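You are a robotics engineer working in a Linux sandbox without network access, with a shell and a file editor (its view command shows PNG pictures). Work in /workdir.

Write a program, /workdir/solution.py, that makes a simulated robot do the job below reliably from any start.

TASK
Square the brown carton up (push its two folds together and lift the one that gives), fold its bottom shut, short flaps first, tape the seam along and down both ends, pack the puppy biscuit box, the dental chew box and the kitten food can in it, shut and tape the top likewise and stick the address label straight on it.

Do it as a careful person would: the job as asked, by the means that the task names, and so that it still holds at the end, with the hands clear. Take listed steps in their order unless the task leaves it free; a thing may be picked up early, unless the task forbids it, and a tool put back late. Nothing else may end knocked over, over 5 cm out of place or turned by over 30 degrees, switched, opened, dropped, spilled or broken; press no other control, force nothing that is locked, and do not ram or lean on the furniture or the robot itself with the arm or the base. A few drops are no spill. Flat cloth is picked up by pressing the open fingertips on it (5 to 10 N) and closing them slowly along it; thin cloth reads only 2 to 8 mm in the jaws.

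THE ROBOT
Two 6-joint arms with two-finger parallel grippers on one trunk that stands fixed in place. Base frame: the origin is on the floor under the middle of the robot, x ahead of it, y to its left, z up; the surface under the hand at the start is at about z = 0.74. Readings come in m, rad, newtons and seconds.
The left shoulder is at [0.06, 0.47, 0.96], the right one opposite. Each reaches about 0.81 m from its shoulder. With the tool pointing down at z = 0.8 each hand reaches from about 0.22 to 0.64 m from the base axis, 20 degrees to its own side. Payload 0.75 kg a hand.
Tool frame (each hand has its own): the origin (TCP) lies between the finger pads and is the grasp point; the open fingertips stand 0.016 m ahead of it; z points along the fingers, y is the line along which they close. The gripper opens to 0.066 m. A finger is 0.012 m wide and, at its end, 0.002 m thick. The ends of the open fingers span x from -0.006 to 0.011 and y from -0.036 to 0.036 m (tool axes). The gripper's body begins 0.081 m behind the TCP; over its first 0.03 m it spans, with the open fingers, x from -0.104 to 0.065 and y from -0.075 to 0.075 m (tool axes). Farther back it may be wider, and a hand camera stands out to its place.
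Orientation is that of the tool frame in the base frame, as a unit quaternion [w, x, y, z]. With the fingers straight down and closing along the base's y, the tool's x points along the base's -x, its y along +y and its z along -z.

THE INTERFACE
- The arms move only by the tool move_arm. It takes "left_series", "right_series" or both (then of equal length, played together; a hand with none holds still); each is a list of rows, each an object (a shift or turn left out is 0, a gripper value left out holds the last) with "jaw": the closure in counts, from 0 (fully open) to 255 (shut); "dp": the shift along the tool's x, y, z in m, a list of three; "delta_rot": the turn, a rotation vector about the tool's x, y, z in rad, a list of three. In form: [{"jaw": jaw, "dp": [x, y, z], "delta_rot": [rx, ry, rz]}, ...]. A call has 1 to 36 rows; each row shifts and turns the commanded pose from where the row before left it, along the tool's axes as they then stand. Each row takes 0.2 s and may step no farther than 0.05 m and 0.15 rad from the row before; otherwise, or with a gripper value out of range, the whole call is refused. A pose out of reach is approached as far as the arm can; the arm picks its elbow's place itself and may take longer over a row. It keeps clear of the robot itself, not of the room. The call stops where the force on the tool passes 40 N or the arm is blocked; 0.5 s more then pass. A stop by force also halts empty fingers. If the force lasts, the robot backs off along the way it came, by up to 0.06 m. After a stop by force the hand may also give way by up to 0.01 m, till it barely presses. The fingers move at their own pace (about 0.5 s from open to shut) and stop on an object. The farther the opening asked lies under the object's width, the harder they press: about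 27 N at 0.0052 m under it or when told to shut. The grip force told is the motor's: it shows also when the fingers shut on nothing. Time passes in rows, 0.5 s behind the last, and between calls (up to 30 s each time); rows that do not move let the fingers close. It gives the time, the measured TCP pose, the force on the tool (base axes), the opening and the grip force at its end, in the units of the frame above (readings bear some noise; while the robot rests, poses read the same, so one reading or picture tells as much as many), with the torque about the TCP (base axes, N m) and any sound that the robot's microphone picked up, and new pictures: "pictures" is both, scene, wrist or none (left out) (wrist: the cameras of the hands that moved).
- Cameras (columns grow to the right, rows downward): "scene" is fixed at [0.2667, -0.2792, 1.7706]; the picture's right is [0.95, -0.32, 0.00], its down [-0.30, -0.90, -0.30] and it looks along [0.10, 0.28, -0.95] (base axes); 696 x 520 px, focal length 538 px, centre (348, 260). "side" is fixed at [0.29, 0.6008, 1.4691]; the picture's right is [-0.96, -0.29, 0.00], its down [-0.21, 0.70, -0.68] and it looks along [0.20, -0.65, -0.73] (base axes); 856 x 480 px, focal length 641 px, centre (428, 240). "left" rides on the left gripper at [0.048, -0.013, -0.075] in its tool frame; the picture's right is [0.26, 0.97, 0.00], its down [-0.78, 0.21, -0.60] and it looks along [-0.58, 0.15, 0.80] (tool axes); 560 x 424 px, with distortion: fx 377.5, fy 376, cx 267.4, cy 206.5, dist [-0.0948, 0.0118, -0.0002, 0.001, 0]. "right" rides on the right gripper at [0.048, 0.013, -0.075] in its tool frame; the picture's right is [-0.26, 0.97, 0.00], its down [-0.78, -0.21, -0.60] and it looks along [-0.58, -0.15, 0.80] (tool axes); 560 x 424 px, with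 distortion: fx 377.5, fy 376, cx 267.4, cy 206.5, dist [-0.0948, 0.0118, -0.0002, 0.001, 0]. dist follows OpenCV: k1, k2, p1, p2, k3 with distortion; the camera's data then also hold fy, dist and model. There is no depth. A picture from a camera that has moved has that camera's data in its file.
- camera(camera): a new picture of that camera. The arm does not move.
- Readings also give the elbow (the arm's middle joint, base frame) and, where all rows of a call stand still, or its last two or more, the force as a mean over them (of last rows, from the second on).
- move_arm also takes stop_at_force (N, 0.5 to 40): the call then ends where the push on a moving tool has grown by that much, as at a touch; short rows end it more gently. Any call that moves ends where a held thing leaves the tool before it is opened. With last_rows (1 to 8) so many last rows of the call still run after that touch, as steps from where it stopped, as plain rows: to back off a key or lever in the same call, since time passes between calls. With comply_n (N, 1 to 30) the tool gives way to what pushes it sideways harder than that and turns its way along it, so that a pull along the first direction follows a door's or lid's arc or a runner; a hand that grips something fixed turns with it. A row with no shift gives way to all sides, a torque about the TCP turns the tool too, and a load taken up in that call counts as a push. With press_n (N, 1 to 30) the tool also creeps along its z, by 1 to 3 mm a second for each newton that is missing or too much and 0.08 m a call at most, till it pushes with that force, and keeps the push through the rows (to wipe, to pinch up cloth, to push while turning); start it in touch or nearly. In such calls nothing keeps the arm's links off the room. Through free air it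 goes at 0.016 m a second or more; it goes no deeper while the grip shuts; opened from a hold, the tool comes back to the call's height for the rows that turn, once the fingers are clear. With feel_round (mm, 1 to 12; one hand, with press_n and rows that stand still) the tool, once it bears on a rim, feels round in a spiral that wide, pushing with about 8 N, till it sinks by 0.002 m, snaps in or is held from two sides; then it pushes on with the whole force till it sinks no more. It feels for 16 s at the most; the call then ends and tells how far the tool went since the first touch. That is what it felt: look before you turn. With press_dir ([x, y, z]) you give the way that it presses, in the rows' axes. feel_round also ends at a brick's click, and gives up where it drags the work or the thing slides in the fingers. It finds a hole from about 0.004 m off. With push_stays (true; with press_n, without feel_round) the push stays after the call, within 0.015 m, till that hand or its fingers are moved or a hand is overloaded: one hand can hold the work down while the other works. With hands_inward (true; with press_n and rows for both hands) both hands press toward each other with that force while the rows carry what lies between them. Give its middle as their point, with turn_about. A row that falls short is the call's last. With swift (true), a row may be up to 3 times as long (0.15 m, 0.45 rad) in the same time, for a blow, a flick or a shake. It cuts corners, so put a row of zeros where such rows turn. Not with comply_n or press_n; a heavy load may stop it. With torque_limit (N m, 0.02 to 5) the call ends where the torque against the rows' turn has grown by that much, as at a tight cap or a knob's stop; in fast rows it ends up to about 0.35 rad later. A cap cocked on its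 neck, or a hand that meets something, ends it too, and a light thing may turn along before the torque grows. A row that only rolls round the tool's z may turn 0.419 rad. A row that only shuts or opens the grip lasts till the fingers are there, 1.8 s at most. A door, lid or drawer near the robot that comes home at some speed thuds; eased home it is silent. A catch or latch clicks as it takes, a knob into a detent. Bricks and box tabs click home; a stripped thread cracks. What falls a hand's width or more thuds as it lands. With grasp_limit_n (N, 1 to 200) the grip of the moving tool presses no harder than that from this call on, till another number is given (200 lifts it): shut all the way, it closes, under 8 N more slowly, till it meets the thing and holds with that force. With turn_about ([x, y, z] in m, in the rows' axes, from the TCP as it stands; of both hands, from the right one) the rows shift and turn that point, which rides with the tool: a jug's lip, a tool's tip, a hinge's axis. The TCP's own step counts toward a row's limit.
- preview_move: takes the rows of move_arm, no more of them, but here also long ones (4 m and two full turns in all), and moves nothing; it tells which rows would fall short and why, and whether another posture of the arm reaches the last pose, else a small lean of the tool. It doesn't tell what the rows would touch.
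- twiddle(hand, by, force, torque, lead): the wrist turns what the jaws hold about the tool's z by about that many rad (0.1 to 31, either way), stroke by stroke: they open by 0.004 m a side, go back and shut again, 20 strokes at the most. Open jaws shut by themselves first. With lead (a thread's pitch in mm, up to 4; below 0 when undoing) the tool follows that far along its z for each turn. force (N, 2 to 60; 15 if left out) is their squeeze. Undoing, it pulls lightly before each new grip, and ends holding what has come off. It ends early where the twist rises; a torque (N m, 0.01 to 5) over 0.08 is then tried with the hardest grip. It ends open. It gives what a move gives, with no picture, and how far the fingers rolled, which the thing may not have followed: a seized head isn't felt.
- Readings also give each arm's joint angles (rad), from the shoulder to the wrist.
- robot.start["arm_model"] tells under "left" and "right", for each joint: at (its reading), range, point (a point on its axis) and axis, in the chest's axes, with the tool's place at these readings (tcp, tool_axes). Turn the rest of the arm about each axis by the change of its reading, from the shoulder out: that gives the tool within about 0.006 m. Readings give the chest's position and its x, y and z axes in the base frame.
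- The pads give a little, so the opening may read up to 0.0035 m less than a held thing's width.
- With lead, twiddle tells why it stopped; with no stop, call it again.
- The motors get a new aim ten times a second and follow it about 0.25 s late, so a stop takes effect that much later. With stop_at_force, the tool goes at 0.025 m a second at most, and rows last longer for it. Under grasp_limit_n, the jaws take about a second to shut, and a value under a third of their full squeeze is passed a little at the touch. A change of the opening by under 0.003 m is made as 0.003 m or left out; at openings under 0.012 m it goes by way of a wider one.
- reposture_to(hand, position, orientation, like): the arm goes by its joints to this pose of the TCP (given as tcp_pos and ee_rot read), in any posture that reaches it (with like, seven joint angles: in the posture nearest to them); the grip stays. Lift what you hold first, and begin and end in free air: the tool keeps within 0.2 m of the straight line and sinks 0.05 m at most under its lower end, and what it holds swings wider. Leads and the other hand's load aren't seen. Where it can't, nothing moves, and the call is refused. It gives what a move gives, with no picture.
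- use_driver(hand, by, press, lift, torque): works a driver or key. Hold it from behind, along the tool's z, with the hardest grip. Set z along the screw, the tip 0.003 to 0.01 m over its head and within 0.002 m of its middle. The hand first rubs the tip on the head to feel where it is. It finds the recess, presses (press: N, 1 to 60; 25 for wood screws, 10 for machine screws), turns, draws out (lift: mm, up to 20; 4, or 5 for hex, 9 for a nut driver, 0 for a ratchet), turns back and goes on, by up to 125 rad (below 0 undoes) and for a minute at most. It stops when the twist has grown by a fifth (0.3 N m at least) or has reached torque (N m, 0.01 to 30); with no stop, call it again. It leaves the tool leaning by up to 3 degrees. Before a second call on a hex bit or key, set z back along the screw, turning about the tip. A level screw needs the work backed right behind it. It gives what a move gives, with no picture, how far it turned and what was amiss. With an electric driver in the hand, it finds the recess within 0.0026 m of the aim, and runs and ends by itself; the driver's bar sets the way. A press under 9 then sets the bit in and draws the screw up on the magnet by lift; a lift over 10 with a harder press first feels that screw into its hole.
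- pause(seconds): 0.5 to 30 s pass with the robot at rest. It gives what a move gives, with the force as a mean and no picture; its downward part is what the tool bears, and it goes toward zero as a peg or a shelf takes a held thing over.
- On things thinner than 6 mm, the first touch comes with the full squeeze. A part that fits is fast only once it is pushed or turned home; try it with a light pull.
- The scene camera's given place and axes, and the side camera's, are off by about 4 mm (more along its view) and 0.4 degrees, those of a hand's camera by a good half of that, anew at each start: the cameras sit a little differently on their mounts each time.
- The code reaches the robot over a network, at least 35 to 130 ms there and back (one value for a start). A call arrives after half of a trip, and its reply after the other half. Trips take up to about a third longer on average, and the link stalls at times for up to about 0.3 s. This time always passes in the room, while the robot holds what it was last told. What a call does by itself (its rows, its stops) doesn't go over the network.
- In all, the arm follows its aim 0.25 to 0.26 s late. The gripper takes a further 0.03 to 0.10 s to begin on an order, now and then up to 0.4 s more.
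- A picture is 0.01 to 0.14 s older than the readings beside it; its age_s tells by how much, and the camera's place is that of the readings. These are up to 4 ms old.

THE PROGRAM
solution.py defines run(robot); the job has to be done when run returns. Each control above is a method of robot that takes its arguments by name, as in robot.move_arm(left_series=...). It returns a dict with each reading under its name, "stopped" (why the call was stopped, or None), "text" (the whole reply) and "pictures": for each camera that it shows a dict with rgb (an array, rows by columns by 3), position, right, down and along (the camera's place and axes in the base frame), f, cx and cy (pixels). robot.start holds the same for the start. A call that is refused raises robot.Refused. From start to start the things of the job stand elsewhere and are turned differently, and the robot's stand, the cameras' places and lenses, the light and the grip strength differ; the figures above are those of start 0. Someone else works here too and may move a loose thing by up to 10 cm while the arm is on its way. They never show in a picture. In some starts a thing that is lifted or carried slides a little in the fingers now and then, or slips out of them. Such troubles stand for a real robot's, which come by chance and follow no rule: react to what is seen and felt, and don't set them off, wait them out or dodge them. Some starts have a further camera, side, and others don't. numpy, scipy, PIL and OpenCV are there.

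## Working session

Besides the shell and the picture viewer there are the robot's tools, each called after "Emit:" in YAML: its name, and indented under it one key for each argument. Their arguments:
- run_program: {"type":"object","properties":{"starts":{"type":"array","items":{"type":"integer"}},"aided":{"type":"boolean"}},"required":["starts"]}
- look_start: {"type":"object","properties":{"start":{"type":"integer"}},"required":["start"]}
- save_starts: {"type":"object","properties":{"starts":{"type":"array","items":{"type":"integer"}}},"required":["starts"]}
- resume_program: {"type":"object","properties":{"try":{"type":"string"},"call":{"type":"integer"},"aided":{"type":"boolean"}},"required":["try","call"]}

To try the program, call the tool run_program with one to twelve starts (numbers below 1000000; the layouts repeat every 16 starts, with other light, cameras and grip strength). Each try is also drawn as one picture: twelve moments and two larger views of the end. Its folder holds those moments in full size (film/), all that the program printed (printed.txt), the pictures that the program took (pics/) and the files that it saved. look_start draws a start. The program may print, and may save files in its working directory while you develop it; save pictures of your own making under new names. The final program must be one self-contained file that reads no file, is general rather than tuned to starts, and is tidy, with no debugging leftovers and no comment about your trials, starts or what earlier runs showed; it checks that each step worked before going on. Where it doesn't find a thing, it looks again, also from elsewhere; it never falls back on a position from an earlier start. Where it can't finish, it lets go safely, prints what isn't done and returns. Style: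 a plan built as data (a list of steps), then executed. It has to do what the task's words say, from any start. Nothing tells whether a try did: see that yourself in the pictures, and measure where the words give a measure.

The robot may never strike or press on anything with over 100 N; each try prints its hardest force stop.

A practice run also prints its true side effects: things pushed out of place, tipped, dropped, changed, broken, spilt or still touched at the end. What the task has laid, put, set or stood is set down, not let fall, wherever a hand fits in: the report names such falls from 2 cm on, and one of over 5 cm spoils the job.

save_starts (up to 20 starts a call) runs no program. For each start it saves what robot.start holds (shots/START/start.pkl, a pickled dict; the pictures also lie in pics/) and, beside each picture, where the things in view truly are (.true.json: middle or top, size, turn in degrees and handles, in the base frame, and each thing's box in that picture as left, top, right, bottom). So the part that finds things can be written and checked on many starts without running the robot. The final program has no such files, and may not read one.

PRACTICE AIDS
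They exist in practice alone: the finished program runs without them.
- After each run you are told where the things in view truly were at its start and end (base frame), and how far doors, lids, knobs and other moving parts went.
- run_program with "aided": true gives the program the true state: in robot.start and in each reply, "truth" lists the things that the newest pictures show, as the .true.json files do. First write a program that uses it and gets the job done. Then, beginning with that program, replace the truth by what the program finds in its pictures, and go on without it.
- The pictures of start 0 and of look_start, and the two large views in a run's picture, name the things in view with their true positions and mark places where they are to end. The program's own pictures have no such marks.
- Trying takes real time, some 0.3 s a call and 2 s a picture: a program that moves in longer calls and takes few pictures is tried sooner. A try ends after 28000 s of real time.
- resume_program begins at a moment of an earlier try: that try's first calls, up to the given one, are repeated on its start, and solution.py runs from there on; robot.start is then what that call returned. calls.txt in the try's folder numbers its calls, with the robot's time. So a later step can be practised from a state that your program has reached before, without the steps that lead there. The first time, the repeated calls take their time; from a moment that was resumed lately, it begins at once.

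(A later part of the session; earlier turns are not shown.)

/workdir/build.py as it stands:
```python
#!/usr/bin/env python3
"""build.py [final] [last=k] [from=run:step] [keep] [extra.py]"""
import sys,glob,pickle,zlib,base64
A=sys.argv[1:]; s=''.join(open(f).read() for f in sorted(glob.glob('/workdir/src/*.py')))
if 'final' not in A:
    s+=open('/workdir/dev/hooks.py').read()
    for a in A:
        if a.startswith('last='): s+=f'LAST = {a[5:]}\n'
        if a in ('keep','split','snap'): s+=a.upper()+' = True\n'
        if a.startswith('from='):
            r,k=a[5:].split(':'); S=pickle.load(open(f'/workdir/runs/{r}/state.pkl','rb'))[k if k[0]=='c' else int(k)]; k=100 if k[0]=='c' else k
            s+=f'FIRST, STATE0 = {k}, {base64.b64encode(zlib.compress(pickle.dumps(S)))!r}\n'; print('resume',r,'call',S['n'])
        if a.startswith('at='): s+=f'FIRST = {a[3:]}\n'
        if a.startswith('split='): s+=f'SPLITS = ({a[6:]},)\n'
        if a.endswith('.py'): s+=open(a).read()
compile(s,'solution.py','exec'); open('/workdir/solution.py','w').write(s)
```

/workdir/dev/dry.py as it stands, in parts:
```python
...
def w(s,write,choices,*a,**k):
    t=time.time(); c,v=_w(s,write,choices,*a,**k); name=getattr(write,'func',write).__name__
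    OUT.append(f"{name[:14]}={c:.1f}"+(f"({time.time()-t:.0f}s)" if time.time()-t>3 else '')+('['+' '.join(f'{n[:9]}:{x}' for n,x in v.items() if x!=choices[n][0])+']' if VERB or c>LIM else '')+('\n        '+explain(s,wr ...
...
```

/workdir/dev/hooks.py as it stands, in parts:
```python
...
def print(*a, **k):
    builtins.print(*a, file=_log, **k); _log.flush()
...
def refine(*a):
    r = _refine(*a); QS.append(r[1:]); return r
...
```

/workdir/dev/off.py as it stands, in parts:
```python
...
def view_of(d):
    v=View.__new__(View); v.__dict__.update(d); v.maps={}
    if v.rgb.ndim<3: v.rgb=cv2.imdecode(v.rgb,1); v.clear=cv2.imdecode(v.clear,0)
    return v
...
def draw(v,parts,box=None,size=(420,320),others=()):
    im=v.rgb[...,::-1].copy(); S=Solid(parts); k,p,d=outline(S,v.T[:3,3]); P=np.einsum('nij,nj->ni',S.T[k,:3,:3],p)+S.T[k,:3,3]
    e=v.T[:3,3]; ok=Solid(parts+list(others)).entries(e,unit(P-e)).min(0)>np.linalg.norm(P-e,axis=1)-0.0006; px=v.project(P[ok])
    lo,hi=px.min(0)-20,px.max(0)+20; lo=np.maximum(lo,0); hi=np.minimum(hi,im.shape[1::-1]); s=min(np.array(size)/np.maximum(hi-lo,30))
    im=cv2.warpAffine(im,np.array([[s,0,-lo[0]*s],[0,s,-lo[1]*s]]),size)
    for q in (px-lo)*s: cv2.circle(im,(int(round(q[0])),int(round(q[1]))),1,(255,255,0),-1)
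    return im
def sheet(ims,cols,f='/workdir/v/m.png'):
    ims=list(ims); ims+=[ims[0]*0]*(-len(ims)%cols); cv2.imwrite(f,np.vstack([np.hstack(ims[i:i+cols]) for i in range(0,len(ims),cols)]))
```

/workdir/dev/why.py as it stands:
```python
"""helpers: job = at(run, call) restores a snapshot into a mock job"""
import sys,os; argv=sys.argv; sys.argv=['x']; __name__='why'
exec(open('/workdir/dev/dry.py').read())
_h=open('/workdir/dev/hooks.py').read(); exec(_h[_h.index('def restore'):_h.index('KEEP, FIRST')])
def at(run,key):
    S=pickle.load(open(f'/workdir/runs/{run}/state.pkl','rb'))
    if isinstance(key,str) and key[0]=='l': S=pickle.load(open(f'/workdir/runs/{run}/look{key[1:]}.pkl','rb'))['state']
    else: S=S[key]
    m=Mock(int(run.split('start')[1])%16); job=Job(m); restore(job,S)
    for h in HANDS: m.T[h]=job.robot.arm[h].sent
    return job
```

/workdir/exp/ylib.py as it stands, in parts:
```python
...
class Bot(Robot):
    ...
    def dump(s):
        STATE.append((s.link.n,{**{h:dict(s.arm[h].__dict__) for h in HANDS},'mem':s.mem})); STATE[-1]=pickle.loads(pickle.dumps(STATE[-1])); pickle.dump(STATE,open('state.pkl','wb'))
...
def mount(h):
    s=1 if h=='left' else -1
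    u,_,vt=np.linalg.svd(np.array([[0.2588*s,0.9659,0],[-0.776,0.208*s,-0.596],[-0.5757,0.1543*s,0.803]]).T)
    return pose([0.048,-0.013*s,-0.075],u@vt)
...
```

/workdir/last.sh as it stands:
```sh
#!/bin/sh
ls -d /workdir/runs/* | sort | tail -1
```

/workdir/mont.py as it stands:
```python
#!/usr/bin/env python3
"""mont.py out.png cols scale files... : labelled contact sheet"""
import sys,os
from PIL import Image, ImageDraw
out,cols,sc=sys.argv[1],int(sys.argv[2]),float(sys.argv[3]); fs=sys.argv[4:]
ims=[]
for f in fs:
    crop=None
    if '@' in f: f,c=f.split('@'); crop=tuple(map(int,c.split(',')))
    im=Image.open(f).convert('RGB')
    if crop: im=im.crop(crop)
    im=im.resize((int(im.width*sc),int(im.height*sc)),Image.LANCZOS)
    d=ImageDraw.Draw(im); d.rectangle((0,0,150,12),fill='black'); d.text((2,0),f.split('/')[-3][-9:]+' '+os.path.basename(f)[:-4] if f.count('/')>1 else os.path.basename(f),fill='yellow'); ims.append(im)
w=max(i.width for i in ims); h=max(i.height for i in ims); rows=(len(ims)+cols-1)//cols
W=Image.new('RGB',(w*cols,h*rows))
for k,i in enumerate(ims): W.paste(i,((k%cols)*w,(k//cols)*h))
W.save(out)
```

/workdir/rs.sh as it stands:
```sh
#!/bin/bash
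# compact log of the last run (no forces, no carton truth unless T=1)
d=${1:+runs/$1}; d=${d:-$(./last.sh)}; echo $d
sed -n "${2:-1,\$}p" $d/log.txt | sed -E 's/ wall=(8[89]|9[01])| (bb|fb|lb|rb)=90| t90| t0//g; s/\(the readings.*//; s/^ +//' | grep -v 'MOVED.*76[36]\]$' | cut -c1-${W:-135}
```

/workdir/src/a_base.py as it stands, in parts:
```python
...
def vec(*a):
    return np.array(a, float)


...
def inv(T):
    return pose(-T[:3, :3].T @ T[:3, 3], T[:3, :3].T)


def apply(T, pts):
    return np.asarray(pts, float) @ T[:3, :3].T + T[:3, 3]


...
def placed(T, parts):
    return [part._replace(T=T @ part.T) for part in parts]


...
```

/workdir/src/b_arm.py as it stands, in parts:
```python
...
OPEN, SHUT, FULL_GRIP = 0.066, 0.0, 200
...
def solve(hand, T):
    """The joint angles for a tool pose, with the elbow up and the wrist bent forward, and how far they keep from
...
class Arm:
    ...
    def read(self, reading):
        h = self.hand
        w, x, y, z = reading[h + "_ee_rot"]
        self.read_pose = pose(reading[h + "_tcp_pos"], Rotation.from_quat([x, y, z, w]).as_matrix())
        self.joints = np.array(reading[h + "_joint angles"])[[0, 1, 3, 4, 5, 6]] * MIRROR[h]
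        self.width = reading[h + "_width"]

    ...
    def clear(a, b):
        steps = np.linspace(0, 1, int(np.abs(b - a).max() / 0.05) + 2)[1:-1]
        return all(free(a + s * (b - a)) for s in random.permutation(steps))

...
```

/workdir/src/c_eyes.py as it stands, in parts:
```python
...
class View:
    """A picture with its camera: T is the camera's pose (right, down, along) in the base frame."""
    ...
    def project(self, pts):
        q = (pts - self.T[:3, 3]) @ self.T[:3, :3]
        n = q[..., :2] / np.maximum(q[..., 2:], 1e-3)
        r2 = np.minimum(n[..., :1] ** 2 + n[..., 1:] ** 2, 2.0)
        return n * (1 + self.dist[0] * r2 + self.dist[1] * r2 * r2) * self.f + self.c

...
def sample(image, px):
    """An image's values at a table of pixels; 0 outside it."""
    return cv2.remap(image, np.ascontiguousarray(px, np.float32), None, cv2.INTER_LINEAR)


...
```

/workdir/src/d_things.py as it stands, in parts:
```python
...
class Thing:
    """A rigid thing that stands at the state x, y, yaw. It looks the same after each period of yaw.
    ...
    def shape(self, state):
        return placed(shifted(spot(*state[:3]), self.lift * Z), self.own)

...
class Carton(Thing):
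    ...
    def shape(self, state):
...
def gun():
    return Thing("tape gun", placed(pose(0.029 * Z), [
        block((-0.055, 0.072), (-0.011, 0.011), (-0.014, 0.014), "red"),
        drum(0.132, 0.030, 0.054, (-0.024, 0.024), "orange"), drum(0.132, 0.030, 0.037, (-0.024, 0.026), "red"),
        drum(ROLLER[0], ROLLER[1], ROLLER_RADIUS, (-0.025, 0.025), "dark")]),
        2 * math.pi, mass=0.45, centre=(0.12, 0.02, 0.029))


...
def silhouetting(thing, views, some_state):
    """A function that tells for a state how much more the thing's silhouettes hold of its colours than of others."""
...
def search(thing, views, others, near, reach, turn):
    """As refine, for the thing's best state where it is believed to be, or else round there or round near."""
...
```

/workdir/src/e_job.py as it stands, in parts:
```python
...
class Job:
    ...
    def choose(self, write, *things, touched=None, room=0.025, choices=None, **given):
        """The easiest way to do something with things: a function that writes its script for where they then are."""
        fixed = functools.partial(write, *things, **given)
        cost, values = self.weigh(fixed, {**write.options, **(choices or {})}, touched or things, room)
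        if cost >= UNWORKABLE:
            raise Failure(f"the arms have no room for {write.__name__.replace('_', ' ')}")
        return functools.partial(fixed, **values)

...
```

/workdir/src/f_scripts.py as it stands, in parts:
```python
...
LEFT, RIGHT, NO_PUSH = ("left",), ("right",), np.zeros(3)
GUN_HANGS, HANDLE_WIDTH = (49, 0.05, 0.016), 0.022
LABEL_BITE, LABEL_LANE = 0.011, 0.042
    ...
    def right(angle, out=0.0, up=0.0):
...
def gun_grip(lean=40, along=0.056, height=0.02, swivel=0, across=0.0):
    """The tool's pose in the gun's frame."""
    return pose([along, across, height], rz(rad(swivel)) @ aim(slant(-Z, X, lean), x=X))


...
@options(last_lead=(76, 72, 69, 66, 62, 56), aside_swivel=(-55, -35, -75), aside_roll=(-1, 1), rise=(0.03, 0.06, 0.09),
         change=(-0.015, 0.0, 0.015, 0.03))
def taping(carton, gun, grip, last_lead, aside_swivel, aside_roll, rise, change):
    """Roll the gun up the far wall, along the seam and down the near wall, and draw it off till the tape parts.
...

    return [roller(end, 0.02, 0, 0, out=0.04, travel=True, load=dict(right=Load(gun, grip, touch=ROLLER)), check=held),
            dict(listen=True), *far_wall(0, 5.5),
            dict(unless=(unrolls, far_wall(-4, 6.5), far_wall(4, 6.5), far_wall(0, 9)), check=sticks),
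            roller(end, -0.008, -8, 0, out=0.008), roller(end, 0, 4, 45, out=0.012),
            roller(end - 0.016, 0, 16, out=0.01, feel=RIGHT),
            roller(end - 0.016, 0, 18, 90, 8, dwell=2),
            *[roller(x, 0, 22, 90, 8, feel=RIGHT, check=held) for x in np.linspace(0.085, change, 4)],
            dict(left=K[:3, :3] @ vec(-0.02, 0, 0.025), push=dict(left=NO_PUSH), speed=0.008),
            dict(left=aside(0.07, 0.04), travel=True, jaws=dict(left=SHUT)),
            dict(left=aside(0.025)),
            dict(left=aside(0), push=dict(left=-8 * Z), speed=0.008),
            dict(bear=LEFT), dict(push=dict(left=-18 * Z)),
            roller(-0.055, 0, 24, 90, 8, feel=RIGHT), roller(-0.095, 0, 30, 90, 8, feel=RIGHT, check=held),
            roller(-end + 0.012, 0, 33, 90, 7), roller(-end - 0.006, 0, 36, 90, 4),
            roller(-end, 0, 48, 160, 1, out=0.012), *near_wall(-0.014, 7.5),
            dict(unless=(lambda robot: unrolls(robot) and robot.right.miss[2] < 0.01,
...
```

```bash
cd /workdir && cat > /tmp/e1.py <<'E'
import sys; sys.path.insert(0,'dev'); from ed import *
sub(F,"change=(-0.015, 0.0, 0.015, 0.03))\ndef taping(carton, gun, grip, last_lead, aside_swivel, aside_roll, rise, change):",
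 "change=(-0.015, 0.0, 0.015, 0.03, 0.045, 0.06),\n         retreat=((-0.02, 0, 0.025), (-0.035, 0, 0.012), (-0.02, 0.03, 0.012)))\ndef taping(carton, gun, grip, last_lead, aside_swivel, aside_roll, rise, change, retreat):")
sub(F,"K[:3, :3] @ vec(-0.02, 0, 0.025), push=dict(left=NO_PUSH), speed=0.008)","K[:3, :3] @ retreat, push=dict(left=NO_PUSH), speed=0.008)")
E
python3 /tmp/e1.py; ./build.py; ./rs.sh 130_start1 255,292 | cut -c1-150; grep -h "grip\[" runs/130_*/log.txt
```

```text
runs/130_start1
.[354] r[374,-221,892] m[-1,-1,-3] F[-2,-2,-2] w3 C[372,-227,792] y160 lt=75 rt=76  
.[355] r[374,-221,892] m[1,0,-3] F[0,0,-1] w46 C[372,-227,792] y160 lt=75 rt=76  
.[356] r[374,-221,952] m[-1,-2,0] F[0,-1,-2] w46 C[372,-227,792] y160 lt=75 rt=76  
see[361] brown carton q0.75/1 [403,-142] [-20,90,76,1,76,0] err[1,3,1] 0.4 | C[372,-227,792] y160 lt=75 rt=76 
plan scripts 2.5 left_swivel:15 press_end:-1 press_way:(1, -4, -0.042) hold_roll:-1 hold_pitch:38 hold_swivel:-15 last_lead:62 rise:0.0
plan folding_long_flaps 2.1 left_swivel:15 press_end:-1 press_way:(1, -4, -0.042)
.[363] r[374,-177,883] m[-2,0,0] F[0,0,1] w66 C[372,-227,792] y160 lt=75 rt=76  
.[364] r[374,-177,823] m[-3,2,-3] F[-2,1,2] w66 C[373,-227,792] y160 lt=94 rt=96  
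.[365] l[430,-78,953] m[-1,0,0] F[0,0,1] w0 C[373,-227,792] y160 lt=95 rt=96  
.[366] l[430,-78,941] m[-1,0,-3] F[-1,1,9] w0 C[373,-227,792] y160 lt=95 rt=96  
.[368] l[402,-160,850] m[-3,0,-9] F[-2,3,6] w0 C[373,-226,792] y160 bt=90 lt=90 rt=90  
.[369] l[427,-89,974] m[1,-2,0] F[4,-4,-1] w0 C[373,-226,792] y160 bt=51 lt=87 rt=88  
.[372] r[379,-208,953] m[0,0,-2] F[1,0,0] w0 C[373,-226,792] y160 bt=51 lt=87 rt=88  
.[373] r[379,-208,941] m[-1,0,-2] F[0,-1,6] w0 C[373,-226,792] y160 bt=51 lt=87 rt=88  
.[375] r[409,-124,850] m[-2,2,-8] F[-2,-1,3] w0 C[373,-226,792] y160 bt=51 ft=88 lt=90 rt=90  
.[376] r[384,-196,974] m[3,1,-1] F[2,0,-2] w0 C[373,-227,792] y160 bt=51 ft=50 lt=88 rt=88  
see[381] brown carton q0.77/1 [403,-141] [-20,90,87,52,87,51] err[1,4,1] 0.3 | C[373,-227,792] y160 bt=51 ft=50 lt=88 rt=88 
STEP 12 tape the top [381] t=874.3
plan taking_the_gun 0.0 
see[383] tape gun q0.79/1 [394,-539] 8 err[4,5] -0.1 z0.769
.[384] r[460,-530,788] m[0,-2,-3] F[0,0,2] w46 C[373,-227,792] y160 bt=51 ft=50 lt=88 rt=88  
.[385] r[460,-530,748] m[1,2,1] F[-2,-1,1] w46 C[373,-227,792] y160 bt=51 ft=50 lt=88 rt=88  
.[386] r[460,-530,748] m[1,3,0] F[-2,-1,2] w22 C[373,-227,792] y160 bt=51 ft=50 lt=88 rt=88  
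.[387] r[460,-530,758] m[0,4,0] F[3,0,-5] w22 C[373,-227,792] y160 bt=51 ft=50 lt=88 rt=88  
.[388] r[460,-530,788] m[1,4,3] F[1,-1,-7] w22 C[373,-227,792] y160 bt=51 ft=50 lt=88 rt=88  
g[389] goal[185,-342,3] m[1,3,5] true[358,-297,7] off[0,1,2] p0 F[0,-2,-5] w22 lm[0,-2,9] 
plan showing_the_gun 0.0 
grip[396] [62,1,18] 50.5 sw-0.0 q0.40 err handle[3,5,1] centre[1,6,0]
plan holding_shut 0.1 hold_roll:-1 hold_pitch:55
g[398] goal[124,28,270] m[-1,-2,-5] true[110,4,99] off[0,0,0] p0 F[-1,0,-4] w22 lm[-1,1,-7] 
g[399] goal[124,28,270] m[-2,-1,-5] true[110,2,99] off[0,0,0] p0 F[-2,-1,-3] w22 lm[-1,1,1] 
see[401] brown carton q0.84/1 [403,-141] [-20,90,90,90,90,90] err[1,4,1] 0.3 | C[373,-227,792] y160 bt=90 ft=90 lt=90 rt=90 
plan taping 1036.8 last_lead:62 rise:0.09 change:0.03
Trouble, trying to tape the top: the arms have no room for taping.
g[402] goal[122,27,265] m[0,-1,-8] true[108,2,92] off[0,0,0] p0 F[3,1,-3] w22 lm[0,0,3] 
g[403] goal[122,27,265] m[0,-1,-8] true[107,2,92] off[0,0,0] p0 F[2,2,-4] w22 lm[0,0,3] 
g[404] goal[122,27,315] m[-1,0,2] true[108,4,150] off[0,0,0] p0 F[-5,-4,-7] w22 lm[0,0,2] 
  grip[136] [61,2,17] 49.1 sw-0.2 q0.37 err handle[6,7,0] centre[3,7,-1]
  grip[396] [62,1,18] 50.5 sw-0.0 q0.40 err handle[3,5,1] centre[1,6,0]
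  grip[432] [66,2,17] 50.0 sw-0.4 q0.40 err handle[1,6,3] centre[-1,7,3]
  grip[468] [63,2,18] 49.5 sw-0.1 q0.40 err handle[2,7,2] centre[0,7,2]
  grip[135] [59,2,17] 39.2 sw0.1 q0.38 err handle[-1,-1,5] centre[-3,-1,4]
  grip[368] [61,1,16] 39.9 sw0.4 q0.48 err handle[-1,-1,7] centre[-2,0,5]
  grip[136] [54,2,17] 42.8 sw0.4 q0.35 err handle[-4,-2,1] centre[-5,-1,1]
  grip[386] [53,1,17] 48.0 sw0.3 q0.40 err handle[-4,-2,3] centre[-5,-2,3]
  grip[137] [56,2,17] 40.0 sw0.9 q0.45 err handle[-2,5,4] centre[-3,6,2]
  grip[381] [51,2,15] 42.4 sw0.6 q0.45 err handle[-2,6,2] centre[-4,7,1]
  grip[155] [34,0,12] 42.5 sw0.6 q0.42 err handle[-9,-8,0] centre[-8,-10,0]
  grip[147] [53,3,18] 40.2 sw-0.5 q0.38 err handle[-2,-2,3] centre[-2,-2,2]
  grip[205] [56,0,22] 40.3 sw1.4 q0.45 err handle[7,7,8] centre[5,7,7]
  grip[179] [61,3,21] 41.4 sw1.1 q0.45 err handle[0,-5,1] centre[-3,-4,-1]
  grip[137] [58,-1,16] 48.5 sw0.5 q0.39 err handle[5,7,0] centre[4,7,0]
  grip[383] [61,-1,18] 48.8 sw-0.6 q0.39 err handle[3,8,2] centre[2,8,2]
  grip[419] [63,-1,30] 42.3 sw-0.6 q0.43 err handle[2,6,2] centre[2,6,1]
  grip[141] [51,5,16] 40.4 sw1.0 q0.44 err handle[0,2,6] centre[-1,2,4]
```

```bash
cd /workdir && cat > /tmp/t1.py <<'E'
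exec(open('/workdir/dev/why.py').read())
LIM=1
for run,key in (('130_start1','l401'),('130_start5',None)):
    if key is None:
        import re
        L=open(f'/workdir/runs/{run}/log.txt').read().split('\n'); i=next(i for i,l in enumerate(L) if 'no room for taping' in l); key='l'+re.search(r'see\[(\d+)',L[i-2]).group(1)
    job=at(run,key)
    for g in ((50,0.062,0.018),(50,0.066,0.017),(40,0.061,0.021),(42,0.034,0.012),(55,0.07,0.02)):
        OUT.clear()
        try: job.choose(taping,job.carton,job.gun,grip=gun_grip(*g))
        except Failure as e: print(e)
        print(run,g,*OUT)
E
python3 /tmp/t1.py
```

```text
130_start1 (50, 0.062, 0.018) taping=0.3
130_start1 (50, 0.066, 0.017) taping=0.3
130_start1 (40, 0.061, 0.021) taping=0.4
130_start1 (42, 0.034, 0.012) taping=0.3
130_start1 (55, 0.07, 0.02) taping=0.3
130_start5 (50, 0.062, 0.018) taping=0.3
130_start5 (50, 0.066, 0.017) taping=0.3
130_start5 (40, 0.061, 0.021) taping=0.4
130_start5 (42, 0.034, 0.012) taping=0.3
130_start5 (55, 0.07, 0.02) taping=0.3
```

```bash
cd /workdir && sed -i 's/^GUN_HANGS, HANDLE_WIDTH = (49, 0.05, 0.016), 0.022/GUN_HANGS, HANDLE_WIDTH = (45, 0.058, 0.017), 0.022/' src/f_scripts.py; ./rs.sh 130_start7 72,92; ls runs/130_start7/pics | tail -8; cat dev/off.py | head -60; cat src/c_eyes.py | sed -n 1,182p
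```

```text
runs/130_start7
see[122] brown carton q0.75/1 [374,-140] [-26,90,87,51,87,51] err[-4,1,1] -0.2 | C[336,-218,876] y-26 bb=51 fb=52 lb=89 rb=89 
STEP 5 tape the bottom [122] t=324.4
plan taking_the_gun 0.0 
see[124] tape gun q0.78/1 [422,-540] 14 err[1,-2] 0.3 z0.769
.[125] r[486,-523,788] m[-2,0,2] F[-1,0,1] w46 C[336,-218,876] y-26 bb=51 fb=52 lb=89 rb=89  
.[126] r[486,-523,748] m[1,1,2] F[-5,0,6] w46 C[336,-218,876] y-26 bb=51 fb=52 lb=89 rb=89  
.[127] r[486,-523,748] m[2,2,2] F[-2,1,4] w22 C[336,-218,876] y-26 bb=51 fb=52 lb=89 rb=89  
.[128] r[486,-523,758] m[0,0,-1] F[2,-1,-9] w22 C[336,-218,876] y-26 bb=51 fb=52 lb=89 rb=89  
.[129] r[486,-523,788] m[1,0,2] F[3,-1,-7] w22 C[336,-218,876] y-26 bb=51 fb=52 lb=89 rb=89  
g[130] goal[269,-296,-81] m[3,1,5] true[425,-204,-53] off[2,1,-2] p0 F[1,0,-6] w22 lm[2,-1,1] 
plan showing_the_gun 0.0 
Trouble, trying to tape the bottom: the tape gun does not hang in the hand as it should.
g[137] goal[121,20,280] m[-3,-4,14] true[114,-21,122] off[0,0,0] p0 F[2,3,-2] w22 lm[-1,1,3] 
g[138] goal[121,20,280] m[-3,-4,14] true[114,-21,122] off[0,0,0] p0 F[4,3,-3] w22 lm[-1,1,3] 
g[139] goal[121,20,330] m[0,-1,2] true[112,-22,160] off[0,0,0] p0 F[-2,-4,-8] w22 lm[0,-1,0] 
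plan laying_the_gun_down 0.0 
Could not recover: the right arm finds no free way.
NOT DONE tape the bottom
END [139] t=371.3
148_side.json
148_side.png
150_right.json
150_right.png
162_left.json
162_left.png
164_left.json
164_left.png
import glob,pickle,sys,time,json
for f in sorted(glob.glob('/workdir/src/*.py')): exec(compile(open(f).read(),f,'exec'))
np.set_printoptions(suppress=True,precision=3,linewidth=220)
class Fake:
    class Refused(Exception): pass
    def __init__(s,start): s.start=start
def view_of(d):
    v=View.__new__(View); v.__dict__.update(d); v.maps={}
    if v.rgb.ndim<3: v.rgb=cv2.imdecode(v.rgb,1); v.clear=cv2.imdecode(v.clear,0)
    return v
class Mock:
    "kinematic stand-in for the robot"
    class Refused(Exception): pass
    def __init__(s,n):
        s.start=pickle.load(open(f'/workdir/shots/{n}/start.pkl','rb')); s.t=0; s.n=0; s.truth={}
        s.T={h:Arm(h,s.start).read_pose for h in HANDS}; s.w={h:OPEN for h in HANDS}; s.q={h:Arm(h,s.start).joints for h in HANDS}; s.A={h:Arm(h,s.start) for h in HANDS}
    def reading(s):
        r=dict(time=round(s.t,1),stopped=None,text='',pictures={}); s.n+=1
        for h in HANDS:
            q=solve(h,s.T[h])[0]; q=q-s.A[h].weight_lag(q); s.q[h]=q; T=forward(h,q)[0]; x,y,z,w=Rotation.from_matrix(T[:3,:3]).as_quat()
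            r.update({h+'_tcp_pos':T[:3,3].tolist(),h+'_ee_rot':[w,x,y,z],h+'_joint angles':np.insert(q*MIRROR[h],2,0).tolist(),h+'_wrist_force':[0,0,0],h+'_width':s.w[h]})
        return r
    def move_arm(s,left_series,right_series,grasp_limit_n=0):
        assert 1<=len(left_series)==len(right_series)<=36
        for h,rows in zip(HANDS,(left_series,right_series)):
            for r in rows:
                json.dumps(r); assert np.linalg.norm(r['dp'])<=0.05 and np.linalg.norm(r['delta_rot'])<=0.15 and 0<=r['jaw']<=255
                s.T[h]=s.T[h]@pose(r['dp'],rot(r['delta_rot'])); s.w[h]=OPEN*(1-r['jaw']/255)
        s.t+=0.2*len(left_series)+0.65; return s.reading()
    def reposture_to(s,hand,position,orientation,like):
        w,x,y,z=orientation; s.T[hand]=pose(position,Rotation.from_quat([x,y,z,w]).as_matrix()); s.t+=1; return s.reading()
    def camera(s,camera): s.n+=1; s.t+=0.1; return dict(text='',pictures={camera:s.start['pictures'][camera]})
def survey_of(run):
    d=pickle.load(open(f'/workdir/runs/{run}/views.pkl','rb')); r=Robot(Fake(d['start'])); e=Eyes(r); V=[view_of(v) for v in d['views']]
    for v in V:
        if v.camera in HANDS:
            for f in np.split(fingers(OPEN),2): v.hide(apply(v.T@inv(e.mount[v.camera]),np.vstack([f,f+0.004*X])),12)
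    return r,e,V,d['truth']

def draw(v,parts,box=None,size=(420,320),others=()):
    im=v.rgb[...,::-1].copy(); S=Solid(parts); k,p,d=outline(S,v.T[:3,3]); P=np.einsum('nij,nj->ni',S.T[k,:3,:3],p)+S.T[k,:3,3]
    e=v.T[:3,3]; ok=Solid(parts+list(others)).entries(e,unit(P-e)).min(0)>np.linalg.norm(P-e,axis=1)-0.0006; px=v.project(P[ok])
    lo,hi=px.min(0)-20,px.max(0)+20; lo=np.maximum(lo,0); hi=np.minimum(hi,im.shape[1::-1]); s=min(np.array(size)/np.maximum(hi-lo,30))
    im=cv2.warpAffine(im,np.array([[s,0,-lo[0]*s],[0,s,-lo[1]*s]]),size)
    for q in (px-lo)*s: cv2.circle(im,(int(round(q[0])),int(round(q[1]))),1,(255,255,0),-1)
    return im
def sheet(ims,cols,f='/workdir/v/m.png'):
    ims=list(ims); ims+=[ims[0]*0]*(-len(ims)%cols); cv2.imwrite(f,np.vstack([np.hstack(ims[i:i+cols]) for i in range(0,len(ims),cols)]))


# ---------------------------------------------------------------- the cameras

# Bounds of log(red / green), log(green / blue) and log(brightness), each against the picture's greys.
COLOURS = {"card": ((0.10, 0.60), (0.17, 1.20), (-1.8, 9)), "orange": ((0.28, 1.20), (0.33, 9), (-1.5, 9)),
           "red": ((0.62, 9), (-0.3, 0.45), (-2, 9)), "green": ((-9, -0.22), (-9, 9), (-2, 9)),
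           "purple": ((-0.1, 9), (-9, -0.18), (-2, 9)), "white": ((-0.13, 0.13), (-0.15, 0.17), (0.2, 9)),
           "grey": ((-0.10, 0.10), (-0.12, 0.14), (-0.6, 0.3)), "dark": ((-0.2, 0.12), (-0.3, 0.15), (-9, -0.3)),
           "any": ((-9, 9), (-9, 9), (-9, 9))}


class View:
    """A picture with its camera: T is the camera's pose (right, down, along) in the base frame."""

    def __init__(self, camera, data):
        self.camera, self.rgb = camera, np.ascontiguousarray(data["rgb"], np.uint8)
        u, _, vt = np.linalg.svd(np.column_stack([data["right"], data["down"], data["along"]]))
        self.T = self.read_pose = pose(data["position"], u @ vt)
        self.f, self.c = vec(data["f"], data.get("fy", data["f"])), vec(data["cx"], data["cy"])
        self.dist = np.asarray(data.get("dist", np.zeros(5)), float)
        self.clear = np.ones(self.rgb.shape[:2], np.uint8)
        self.joints, self.lag, self.maps = None, None, {}

    def project(self, pts):
        q = (pts - self.T[:3, 3]) @ self.T[:3, :3]
        n = q[..., :2] / np.maximum(q[..., 2:], 1e-3)
        r2 = np.minimum(n[..., :1] ** 2 + n[..., 1:] ** 2, 2.0)
        return n * (1 + self.dist[0] * r2 + self.dist[1] * r2 * r2) * self.f + self.c

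    def rays(self, px):
        """Unit rays through pixels, in the camera's axes."""
        n = bent = (px - self.c) / self.f
        for _ in range(6):
            r2 = (n * n).sum(-1, keepdims=True)
            n = bent / (1 + self.dist[0] * r2 + self.dist[1] * r2 * r2)
        return unit(np.concatenate([n, np.ones_like(n[..., :1])], -1))

    def hide(self, pts, rim):
        """Mark where a convex piece of the robot blocks the picture, with a rim of some pixels."""
        pts = pts[(pts - self.T[:3, 3]) @ self.T[:3, 2] > 0.01]
        if len(pts) > 2:
            hull = cv2.convexHull(self.project(pts).astype(np.int32))
            cv2.fillConvexPoly(self.clear, hull, 0)
            cv2.polylines(self.clear, [hull], True, 0, 2 * rim)

    def shows(self, colour, px):
        """How well a table of pixels shows a colour, or one of several joined by +, from 0 to 1."""
        if colour not in self.maps:
            r, g, b = np.log(cv2.blur(self.rgb, (3, 3)) + np.float32(8)).transpose(2, 0, 1)
            tones = np.stack([r - g, g - b, np.maximum(r, g)])
            some = tones[:, ::4, ::4][:, (self.clear[::4, ::4] > 0) & (g[::4, ::4] > math.log(70))]
            some = some[:, (np.abs(some[0]) < 0.12) & (np.abs(some[1] - 0.04) < 0.15)]
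            tones -= (np.median(some, axis=1) if some.shape[1] > 200 else vec(0, 0.04, 5))[:, None, None]
            inside = [np.minimum.reduce([np.minimum(tone - low, high - tone) for tone, (low, high) in
                                         zip(tones, COLOURS[name])]) for name in colour.split("+")]
            self.maps[colour] = (255 * np.clip(0.5 + np.max(inside, axis=0) / 0.08, 0, 1)).astype(np.uint8)
        return sample(self.maps[colour], px) / np.float32(255)


def sample(image, px):
    """An image's values at a table of pixels; 0 outside it."""
    return cv2.remap(image, np.ascontiguousarray(px, np.float32), None, cv2.INTER_LINEAR)


class Eyes:
    """The cameras, and how they and the arms' joints truly stand against their readings."""

    def __init__(self, robot):
        self.robot = robot
        start = {camera: View(camera, data) for camera, data in robot.link.start["pictures"].items()}
        self.fixed = [camera for camera in start if camera not in HANDS]
        self.mount = {hand: inv(robot.arm[hand].read_pose) @ start[hand].T for hand in HANDS}
        self.trim = {camera: np.eye(4) for camera in start}

    def shoot(self, camera):
        view = View(camera, self.robot.link.camera(camera=camera)["pictures"][camera])
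        if camera in HANDS:
            arm = self.robot.arm[camera]
            view.joints, view.lag = arm.joints, arm.weight_lag(arm.joints)
        view.T = self.place(view)
        for hand, arm in self.robot.arm.items():
            if hand != camera:
                for part in arm_parts(hand, arm.true_joints, arm.width):
                    view.hide(skin([part], 0.05), 5)
            elif arm.width > OPEN - 0.003:
                for finger in np.split(fingers(arm.width), 2):
                    view.hide(apply(arm.pose, np.vstack([finger, finger + 0.004 * X])), 12)
            else:
                view.clear[round(view.project(apply(arm.pose, TIP * Z))[1]) - 12:] = 0
        return view

    def place(self, view):
        """Where the camera truly was for a picture."""
        T = view.read_pose @ self.trim[view.camera]
        if view.camera not in HANDS:
            return T
        error = self.robot.arm[view.camera].error(view.lag)
        return forward(view.camera, view.joints + error)[0] @ inv(forward(view.camera, view.joints)[0]) @ T

    def poses(self, hand, eye, target):
        """Tool poses, one for each roll, that show the target in the part of the picture above the fingers."""
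        ahead = aim(target - eye, x=vec(0.01, -1, 0.02))
        return [pose(eye, ahead @ rz(roll) @ rx(rad(-11))) @ inv(self.mount[hand])
                for roll in rad(np.arange(0, 360, 15))]

    def calibrate(self, views):
        """Adjust the cameras' mounts and the joints so that the pictures agree. Returns the points that they show."""
        track, seen_in, rays = tracks(views)
        spread = np.concatenate([np.repeat([0.002, 0.004] if camera in HANDS else [0.005, 0.007], 3)
                                 for camera in self.trim] + [np.repeat([0.04, 0.6, 0.006], 6)] * 2)

        def misses(p, weight):
            for camera, twist in zip(self.trim, p.reshape(-1, 6)):
                self.trim[camera] = pose(twist[:3], rot(twist[3:]))
            for arm, values in zip(self.robot.arm.values(), p[-36:].reshape(2, 3, 6)):
                arm.zero, arm.flex, arm.play = values
            T = np.array([self.place(view) for view in views])[seen_in]
            way, eye = np.einsum("nij,nj->ni", T[:, :3, :3], rays), T[:, :3, 3]
            across = (np.eye(3) - way[:, :, None] * way[:, None, :]) * weight[:, None, None]
            firsts = np.flatnonzero(np.diff(track, prepend=-1))
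            points = np.linalg.solve(np.add.reduceat(across, firsts) + 1e-9 * np.eye(3),
                                     np.add.reduceat(across @ eye[..., None], firsts))[..., 0]
            local = np.einsum("nji,nj->ni", T[:, :3, :3], points[track] - eye)
            return 400 * np.cross(unit(local), rays)[:, :2], points, np.linalg.norm(local, axis=1)

        p, weight = np.zeros(len(spread)), np.ones(len(track))
        for scale in (30, 20, 12, 8, 5, 3, 2, 1.5, 1, 1):
            miss, _, depth = misses(p, weight)
            trust = 1 / (1 + (miss ** 2).sum(1) / scale ** 2)
            weight = (trust / np.maximum(depth, 0.1)) ** 2
            r = np.array([np.append(misses(q, weight)[0] * trust[:, None] * 2 / scale, q / spread)
                          for q in np.vstack([p, p + 1e-5 * np.eye(len(p))])])
            J = (r[1:] - r[0]) / 1e-5
            p = p - np.linalg.solve(J @ J.T, J @ r[0])
        miss, points, _ = misses(p, weight)
        agreed = np.linalg.norm(miss, axis=1) < 1.5
        if agreed.sum() < 400:
            raise Failure("the pictures do not agree well enough to calibrate the arms")
        for view in views:
            view.T = self.place(view)
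        for arm in self.robot.arm.values():
            arm.stay()
        return points[np.bincount(track, agreed) >= 3]


def tracks(views):
    """Features that several views show: for each sighting the feature's number, the view's number and the ray."""
    sift, features = cv2.SIFT_create(1200, contrastThreshold=0.02), []
    for view in views:
        marks, looks = sift.detectAndCompute(cv2.cvtColor(view.rgb, cv2.COLOR_RGB2GRAY), view.clear)
        if len(marks) < 10:
            raise Failure("a camera shows nothing")
        features.append((view.rays(np.array([mark.pt for mark in marks])), np.sqrt(looks / looks.sum(1)[:, None])))
    parent = {}

    def root(sighting):
        while parent.setdefault(sighting, sighting) != sighting:
            sighting = parent[sighting]
        return sighting

    for (i, (rays_i, looks_i)), (j, (rays_j, looks_j)) in itertools.combinations(enumerate(features), 2):
        like = looks_i @ looks_j.T
        own, best = np.arange(len(like)), like.argmax(1)
        first, mutual = like[own, best], like.argmax(0)[best] == own
        like[own, best] = 0
        own = own[mutual & (1 - first < 0.64 * (1 - like.max(1)))]
        if len(own) < 12:
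            continue
        flat = [rays[:, :2] / rays[:, 2:] for rays in (rays_i[own], rays_j[best[own]])]
        fitting = cv2.findEssentialMat(*flat, np.eye(3), cv2.RANSAC, 0.999, 1 / 400)[1]
        if fitting is not None and fitting.sum() >= 12:
            for k in own[fitting.ravel() > 0]:
                parent[root((i, k))] = root((j, best[k]))
    groups = {}
    for sighting in list(parent):
        groups.setdefault(root(sighting), []).append(sighting)
    groups = [group for group in groups.values() if len({i for i, _ in group}) == len(group)]
    if len(groups) < 100:
        raise Failure("the pictures have too little in common to calibrate the arms")
    sightings = [(n, i, features[i][0][k]) for n, group in enumerate(groups) for i, k in group]
    return (np.array(column) for column in zip(*sightings))
```

```bash
cd /workdir && ./mont.py v/m.png 2 1 runs/130_start7/pics/162_left.png runs/130_start7/pics/164_left.png; cat runs/130_start7/calls.txt | sed -n 128,142p | cut -c1-200
```

```text
128 339.2 s move_arm
129 341.6 s move_arm
130 343.4 s move_arm
131 351.4 s move_arm
132 358.9 s move_arm
133 363.4 s move_arm
134 363.5 s camera
135 365.8 s move_arm
136 365.9 s camera
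137 368.0 s move_arm
138 369.4 s move_arm
139 371.3 s move_arm
```

View /workdir/v/m.png

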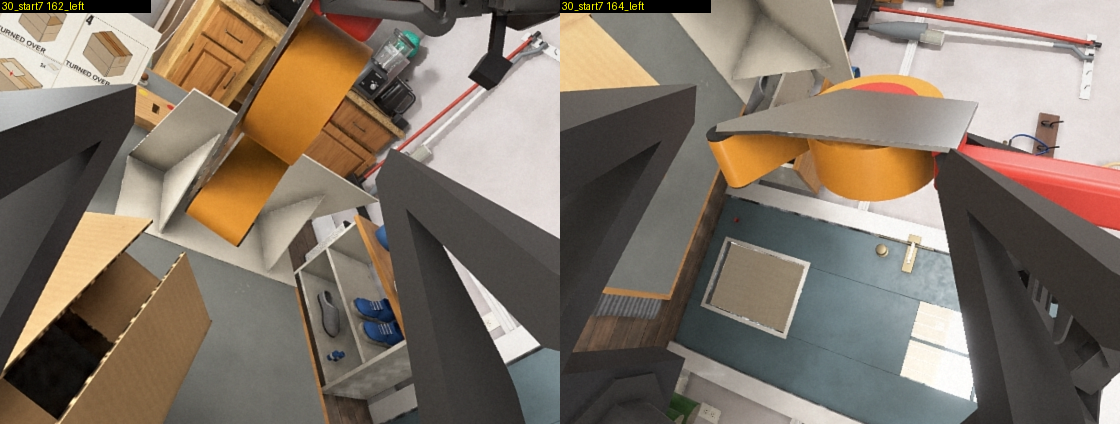

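```bash
cd /workdir && cat > /tmp/t2.py <<'E'
exec(open('/workdir/dev/why.py').read())
from PIL import Image
def shot(job,run,name):
    d=json.load(open(f'/workdir/runs/{run}/pics/{name}.json')); d['rgb']=np.array(Image.open(f'/workdir/runs/{run}/pics/{name}.png').convert('RGB'))
    cam=name.split('_')[1]; job.robot.link.camera=lambda camera: dict(pictures={camera:d}); return SHOOT(job.eyes,cam)
ns={}; 
src=open('/workdir/src/c_eyes.py').read(); g=dict(globals()); exec(src,g); SHOOT=g['Eyes'].shoot
views=[]
for c,n in (('c133','162_left'),('c135','164_left')):
    S=pickle.load(open('/workdir/runs/130_start7/state.pkl','rb')); 
    if c not in S: print([k for k in S if str(k).startswith('c13')])
    job=at('130_start7',c); views.append(shot(job,'130_start7',n))
pickle.dump(dict(views=[{k:v for k,v in w.__dict__.items() if k!='maps'} for w in views],tool=job.robot.right.pose,state=S['c135'],truth={}),open('/workdir/runs/130_start7/grip136.pkl','wb'))
E
python3 /tmp/t2.py; cat > /tmp/t3.py <<'E'
exec(open('/workdir/dev/off.py').read())
def fitit(d,own,leans=range(34,70,4)):
    views=[view_of(v) for v in d['views']]; tool=d['tool']
    held=Thing('g',own,0); held.shape,held.spread=lambda state: placed(tool@inv(gun_grip(*state)),own),vec(3,0.006,0.003,1,0.002)
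    guesses=[vec(lean,along,0.017,0,0) for lean in leans for along in np.arange(-0.01,0.08,0.01)]
    guesses.sort(key=silhouetting(held,views,guesses[0]),reverse=True)
    R=[refine(held,g,views,[]) for g in guesses[:5]]
    s,sc,q=max(R,key=lambda f:f[1]); return s,sc,q,views,held
if __name__=='__main__':
    d=pickle.load(open('/workdir/runs/130_start7/grip136.pkl','rb')); ims=[]
    for leans in (range(34,70,4),range(22,70,4)):
        s,sc,q,views,held=fitit(d,gun().own,leans); print(s,sc,q); ims+=[draw(v,held.shape(s),size=(500,380)) for v in views]
    sheet(ims,2)
E
python3 /tmp/t3.py
```

```text
['c130', 'c137', 'c138', 'c139']Traceback (most recent call last):
  File "/tmp/t2.py", line 12, in <module>
    job=at('130_start7',c); views.append(shot(job,'130_start7',n))
  File "<string>", line 8, in at
KeyError: 'c133'
Traceback (most recent call last):
  File "/tmp/t3.py", line 10, in <module>
    d=pickle.load(open('/workdir/runs/130_start7/grip136.pkl','rb')); ims=[]
                  ~~~~^^^^^^^^^^^^^^^^^^^^^^^^^^^^^^^^^^^^^^^^^^^^^
FileNotFoundError: [Errno 2] No such file or directory: '/workdir/runs/130_start7/grip136.pkl'
```

View /workdir/v/m.png

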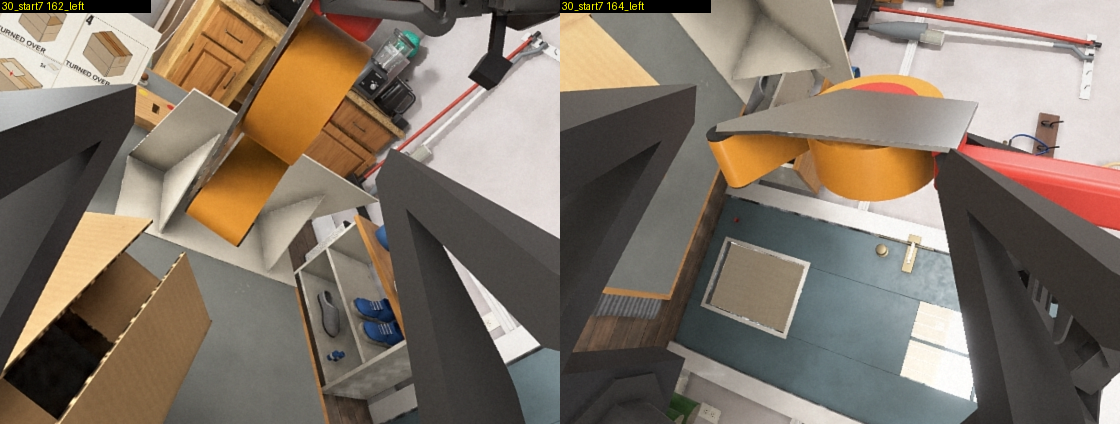

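```bash
cd /workdir && cat > /tmp/t2.py <<'E'
exec(open('/workdir/dev/why.py').read())
from PIL import Image
g=dict(globals()); exec(open('/workdir/src/c_eyes.py').read(),g); SHOOT=g['Eyes'].shoot
def shot(job,run,name):
    d=json.load(open(f'/workdir/runs/{run}/pics/{name}.json')); d['rgb']=np.array(Image.open(f'/workdir/runs/{run}/pics/{name}.png').convert('RGB'))
    cam=name.split('_')[1]; job.robot.link.camera=lambda camera: dict(pictures={camera:d})
    job.robot.arm[cam].joints=solve(cam,View(cam,d).T@inv(job.eyes.mount[cam]))[0]; job.robot.arm[cam].width=OPEN
    return SHOOT(job.eyes,cam)
job=at('130_start7','c137'); views=[shot(job,'130_start7',n) for n in ('162_left','164_left')]
pickle.dump(dict(views=[{k:v for k,v in w.__dict__.items() if k!='maps'} for w in views],tool=job.robot.right.pose,truth={}),open('/workdir/runs/130_start7/grip136.pkl','wb'))
E
python3 /tmp/t2.py; python3 /tmp/t3.py
```

```text
[43.603  0.031  0.021  0.473  0.003] -11.243569646787375 0.26540440108680813
[43.603  0.031  0.021  0.473  0.003] -11.243569646787375 0.26540440108680813
```

View /workdir/v/m.png

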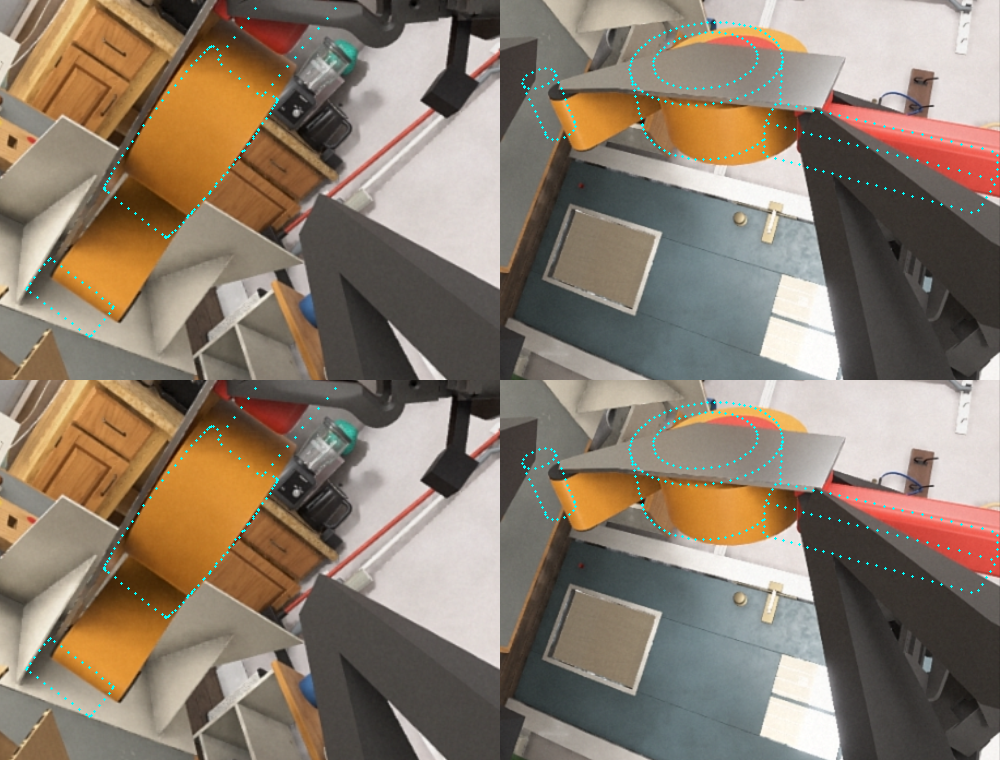

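```bash
cd /workdir && cat > /tmp/t4.py <<'E'
__name__='x'; exec(open('/tmp/t3.py').read())
ims=[]
for f in ('130_start10/grip368','130_start13/grip136','130_start1/grip136'):
    d=pickle.load(open(f'/workdir/runs/{f}.pkl','rb')); s,sc,q,views,held=fitit(d,gun().own); G=d['tool']@inv(gun_grip(*s))
    xs,ys=np.meshgrid(np.arange(-0.0,0.28,0.0005),np.arange(0.1,-0.07,-0.0005)); P=apply(G,np.stack([xs,ys,0*xs+0.001],-1).reshape(-1,3)).reshape(*xs.shape,3)
    im=sample(views[1].rgb,views[1].project(P))[...,::-1].copy()
    for x in np.arange(0,0.28,0.02): cv2.line(im,(int(x/0.0005),0),(int(x/0.0005),400),(0,255,0) if round(x*50)%5 else (255,0,0),1)
    for y in np.arange(-0.06,0.1,0.02): cv2.line(im,(0,int((0.1-y)/0.0005)),(600,int((0.1-y)/0.0005)),(0,255,0) if abs(y)>0.001 else (255,0,0),1)
    ims+=[im,draw(views[1],held.shape(s),size=im.shape[1::-1])]; print(s,q)
sheet(ims,2)
E
python3 /tmp/t4.py
```

```text
[40.214  0.061  0.016  0.679  0.002] 0.48350953077307984
[42.592  0.053  0.017  0.167  0.003] 0.34675533307852136
[49.418  0.062  0.016  0.162  0.002] 0.3735250432534698
```

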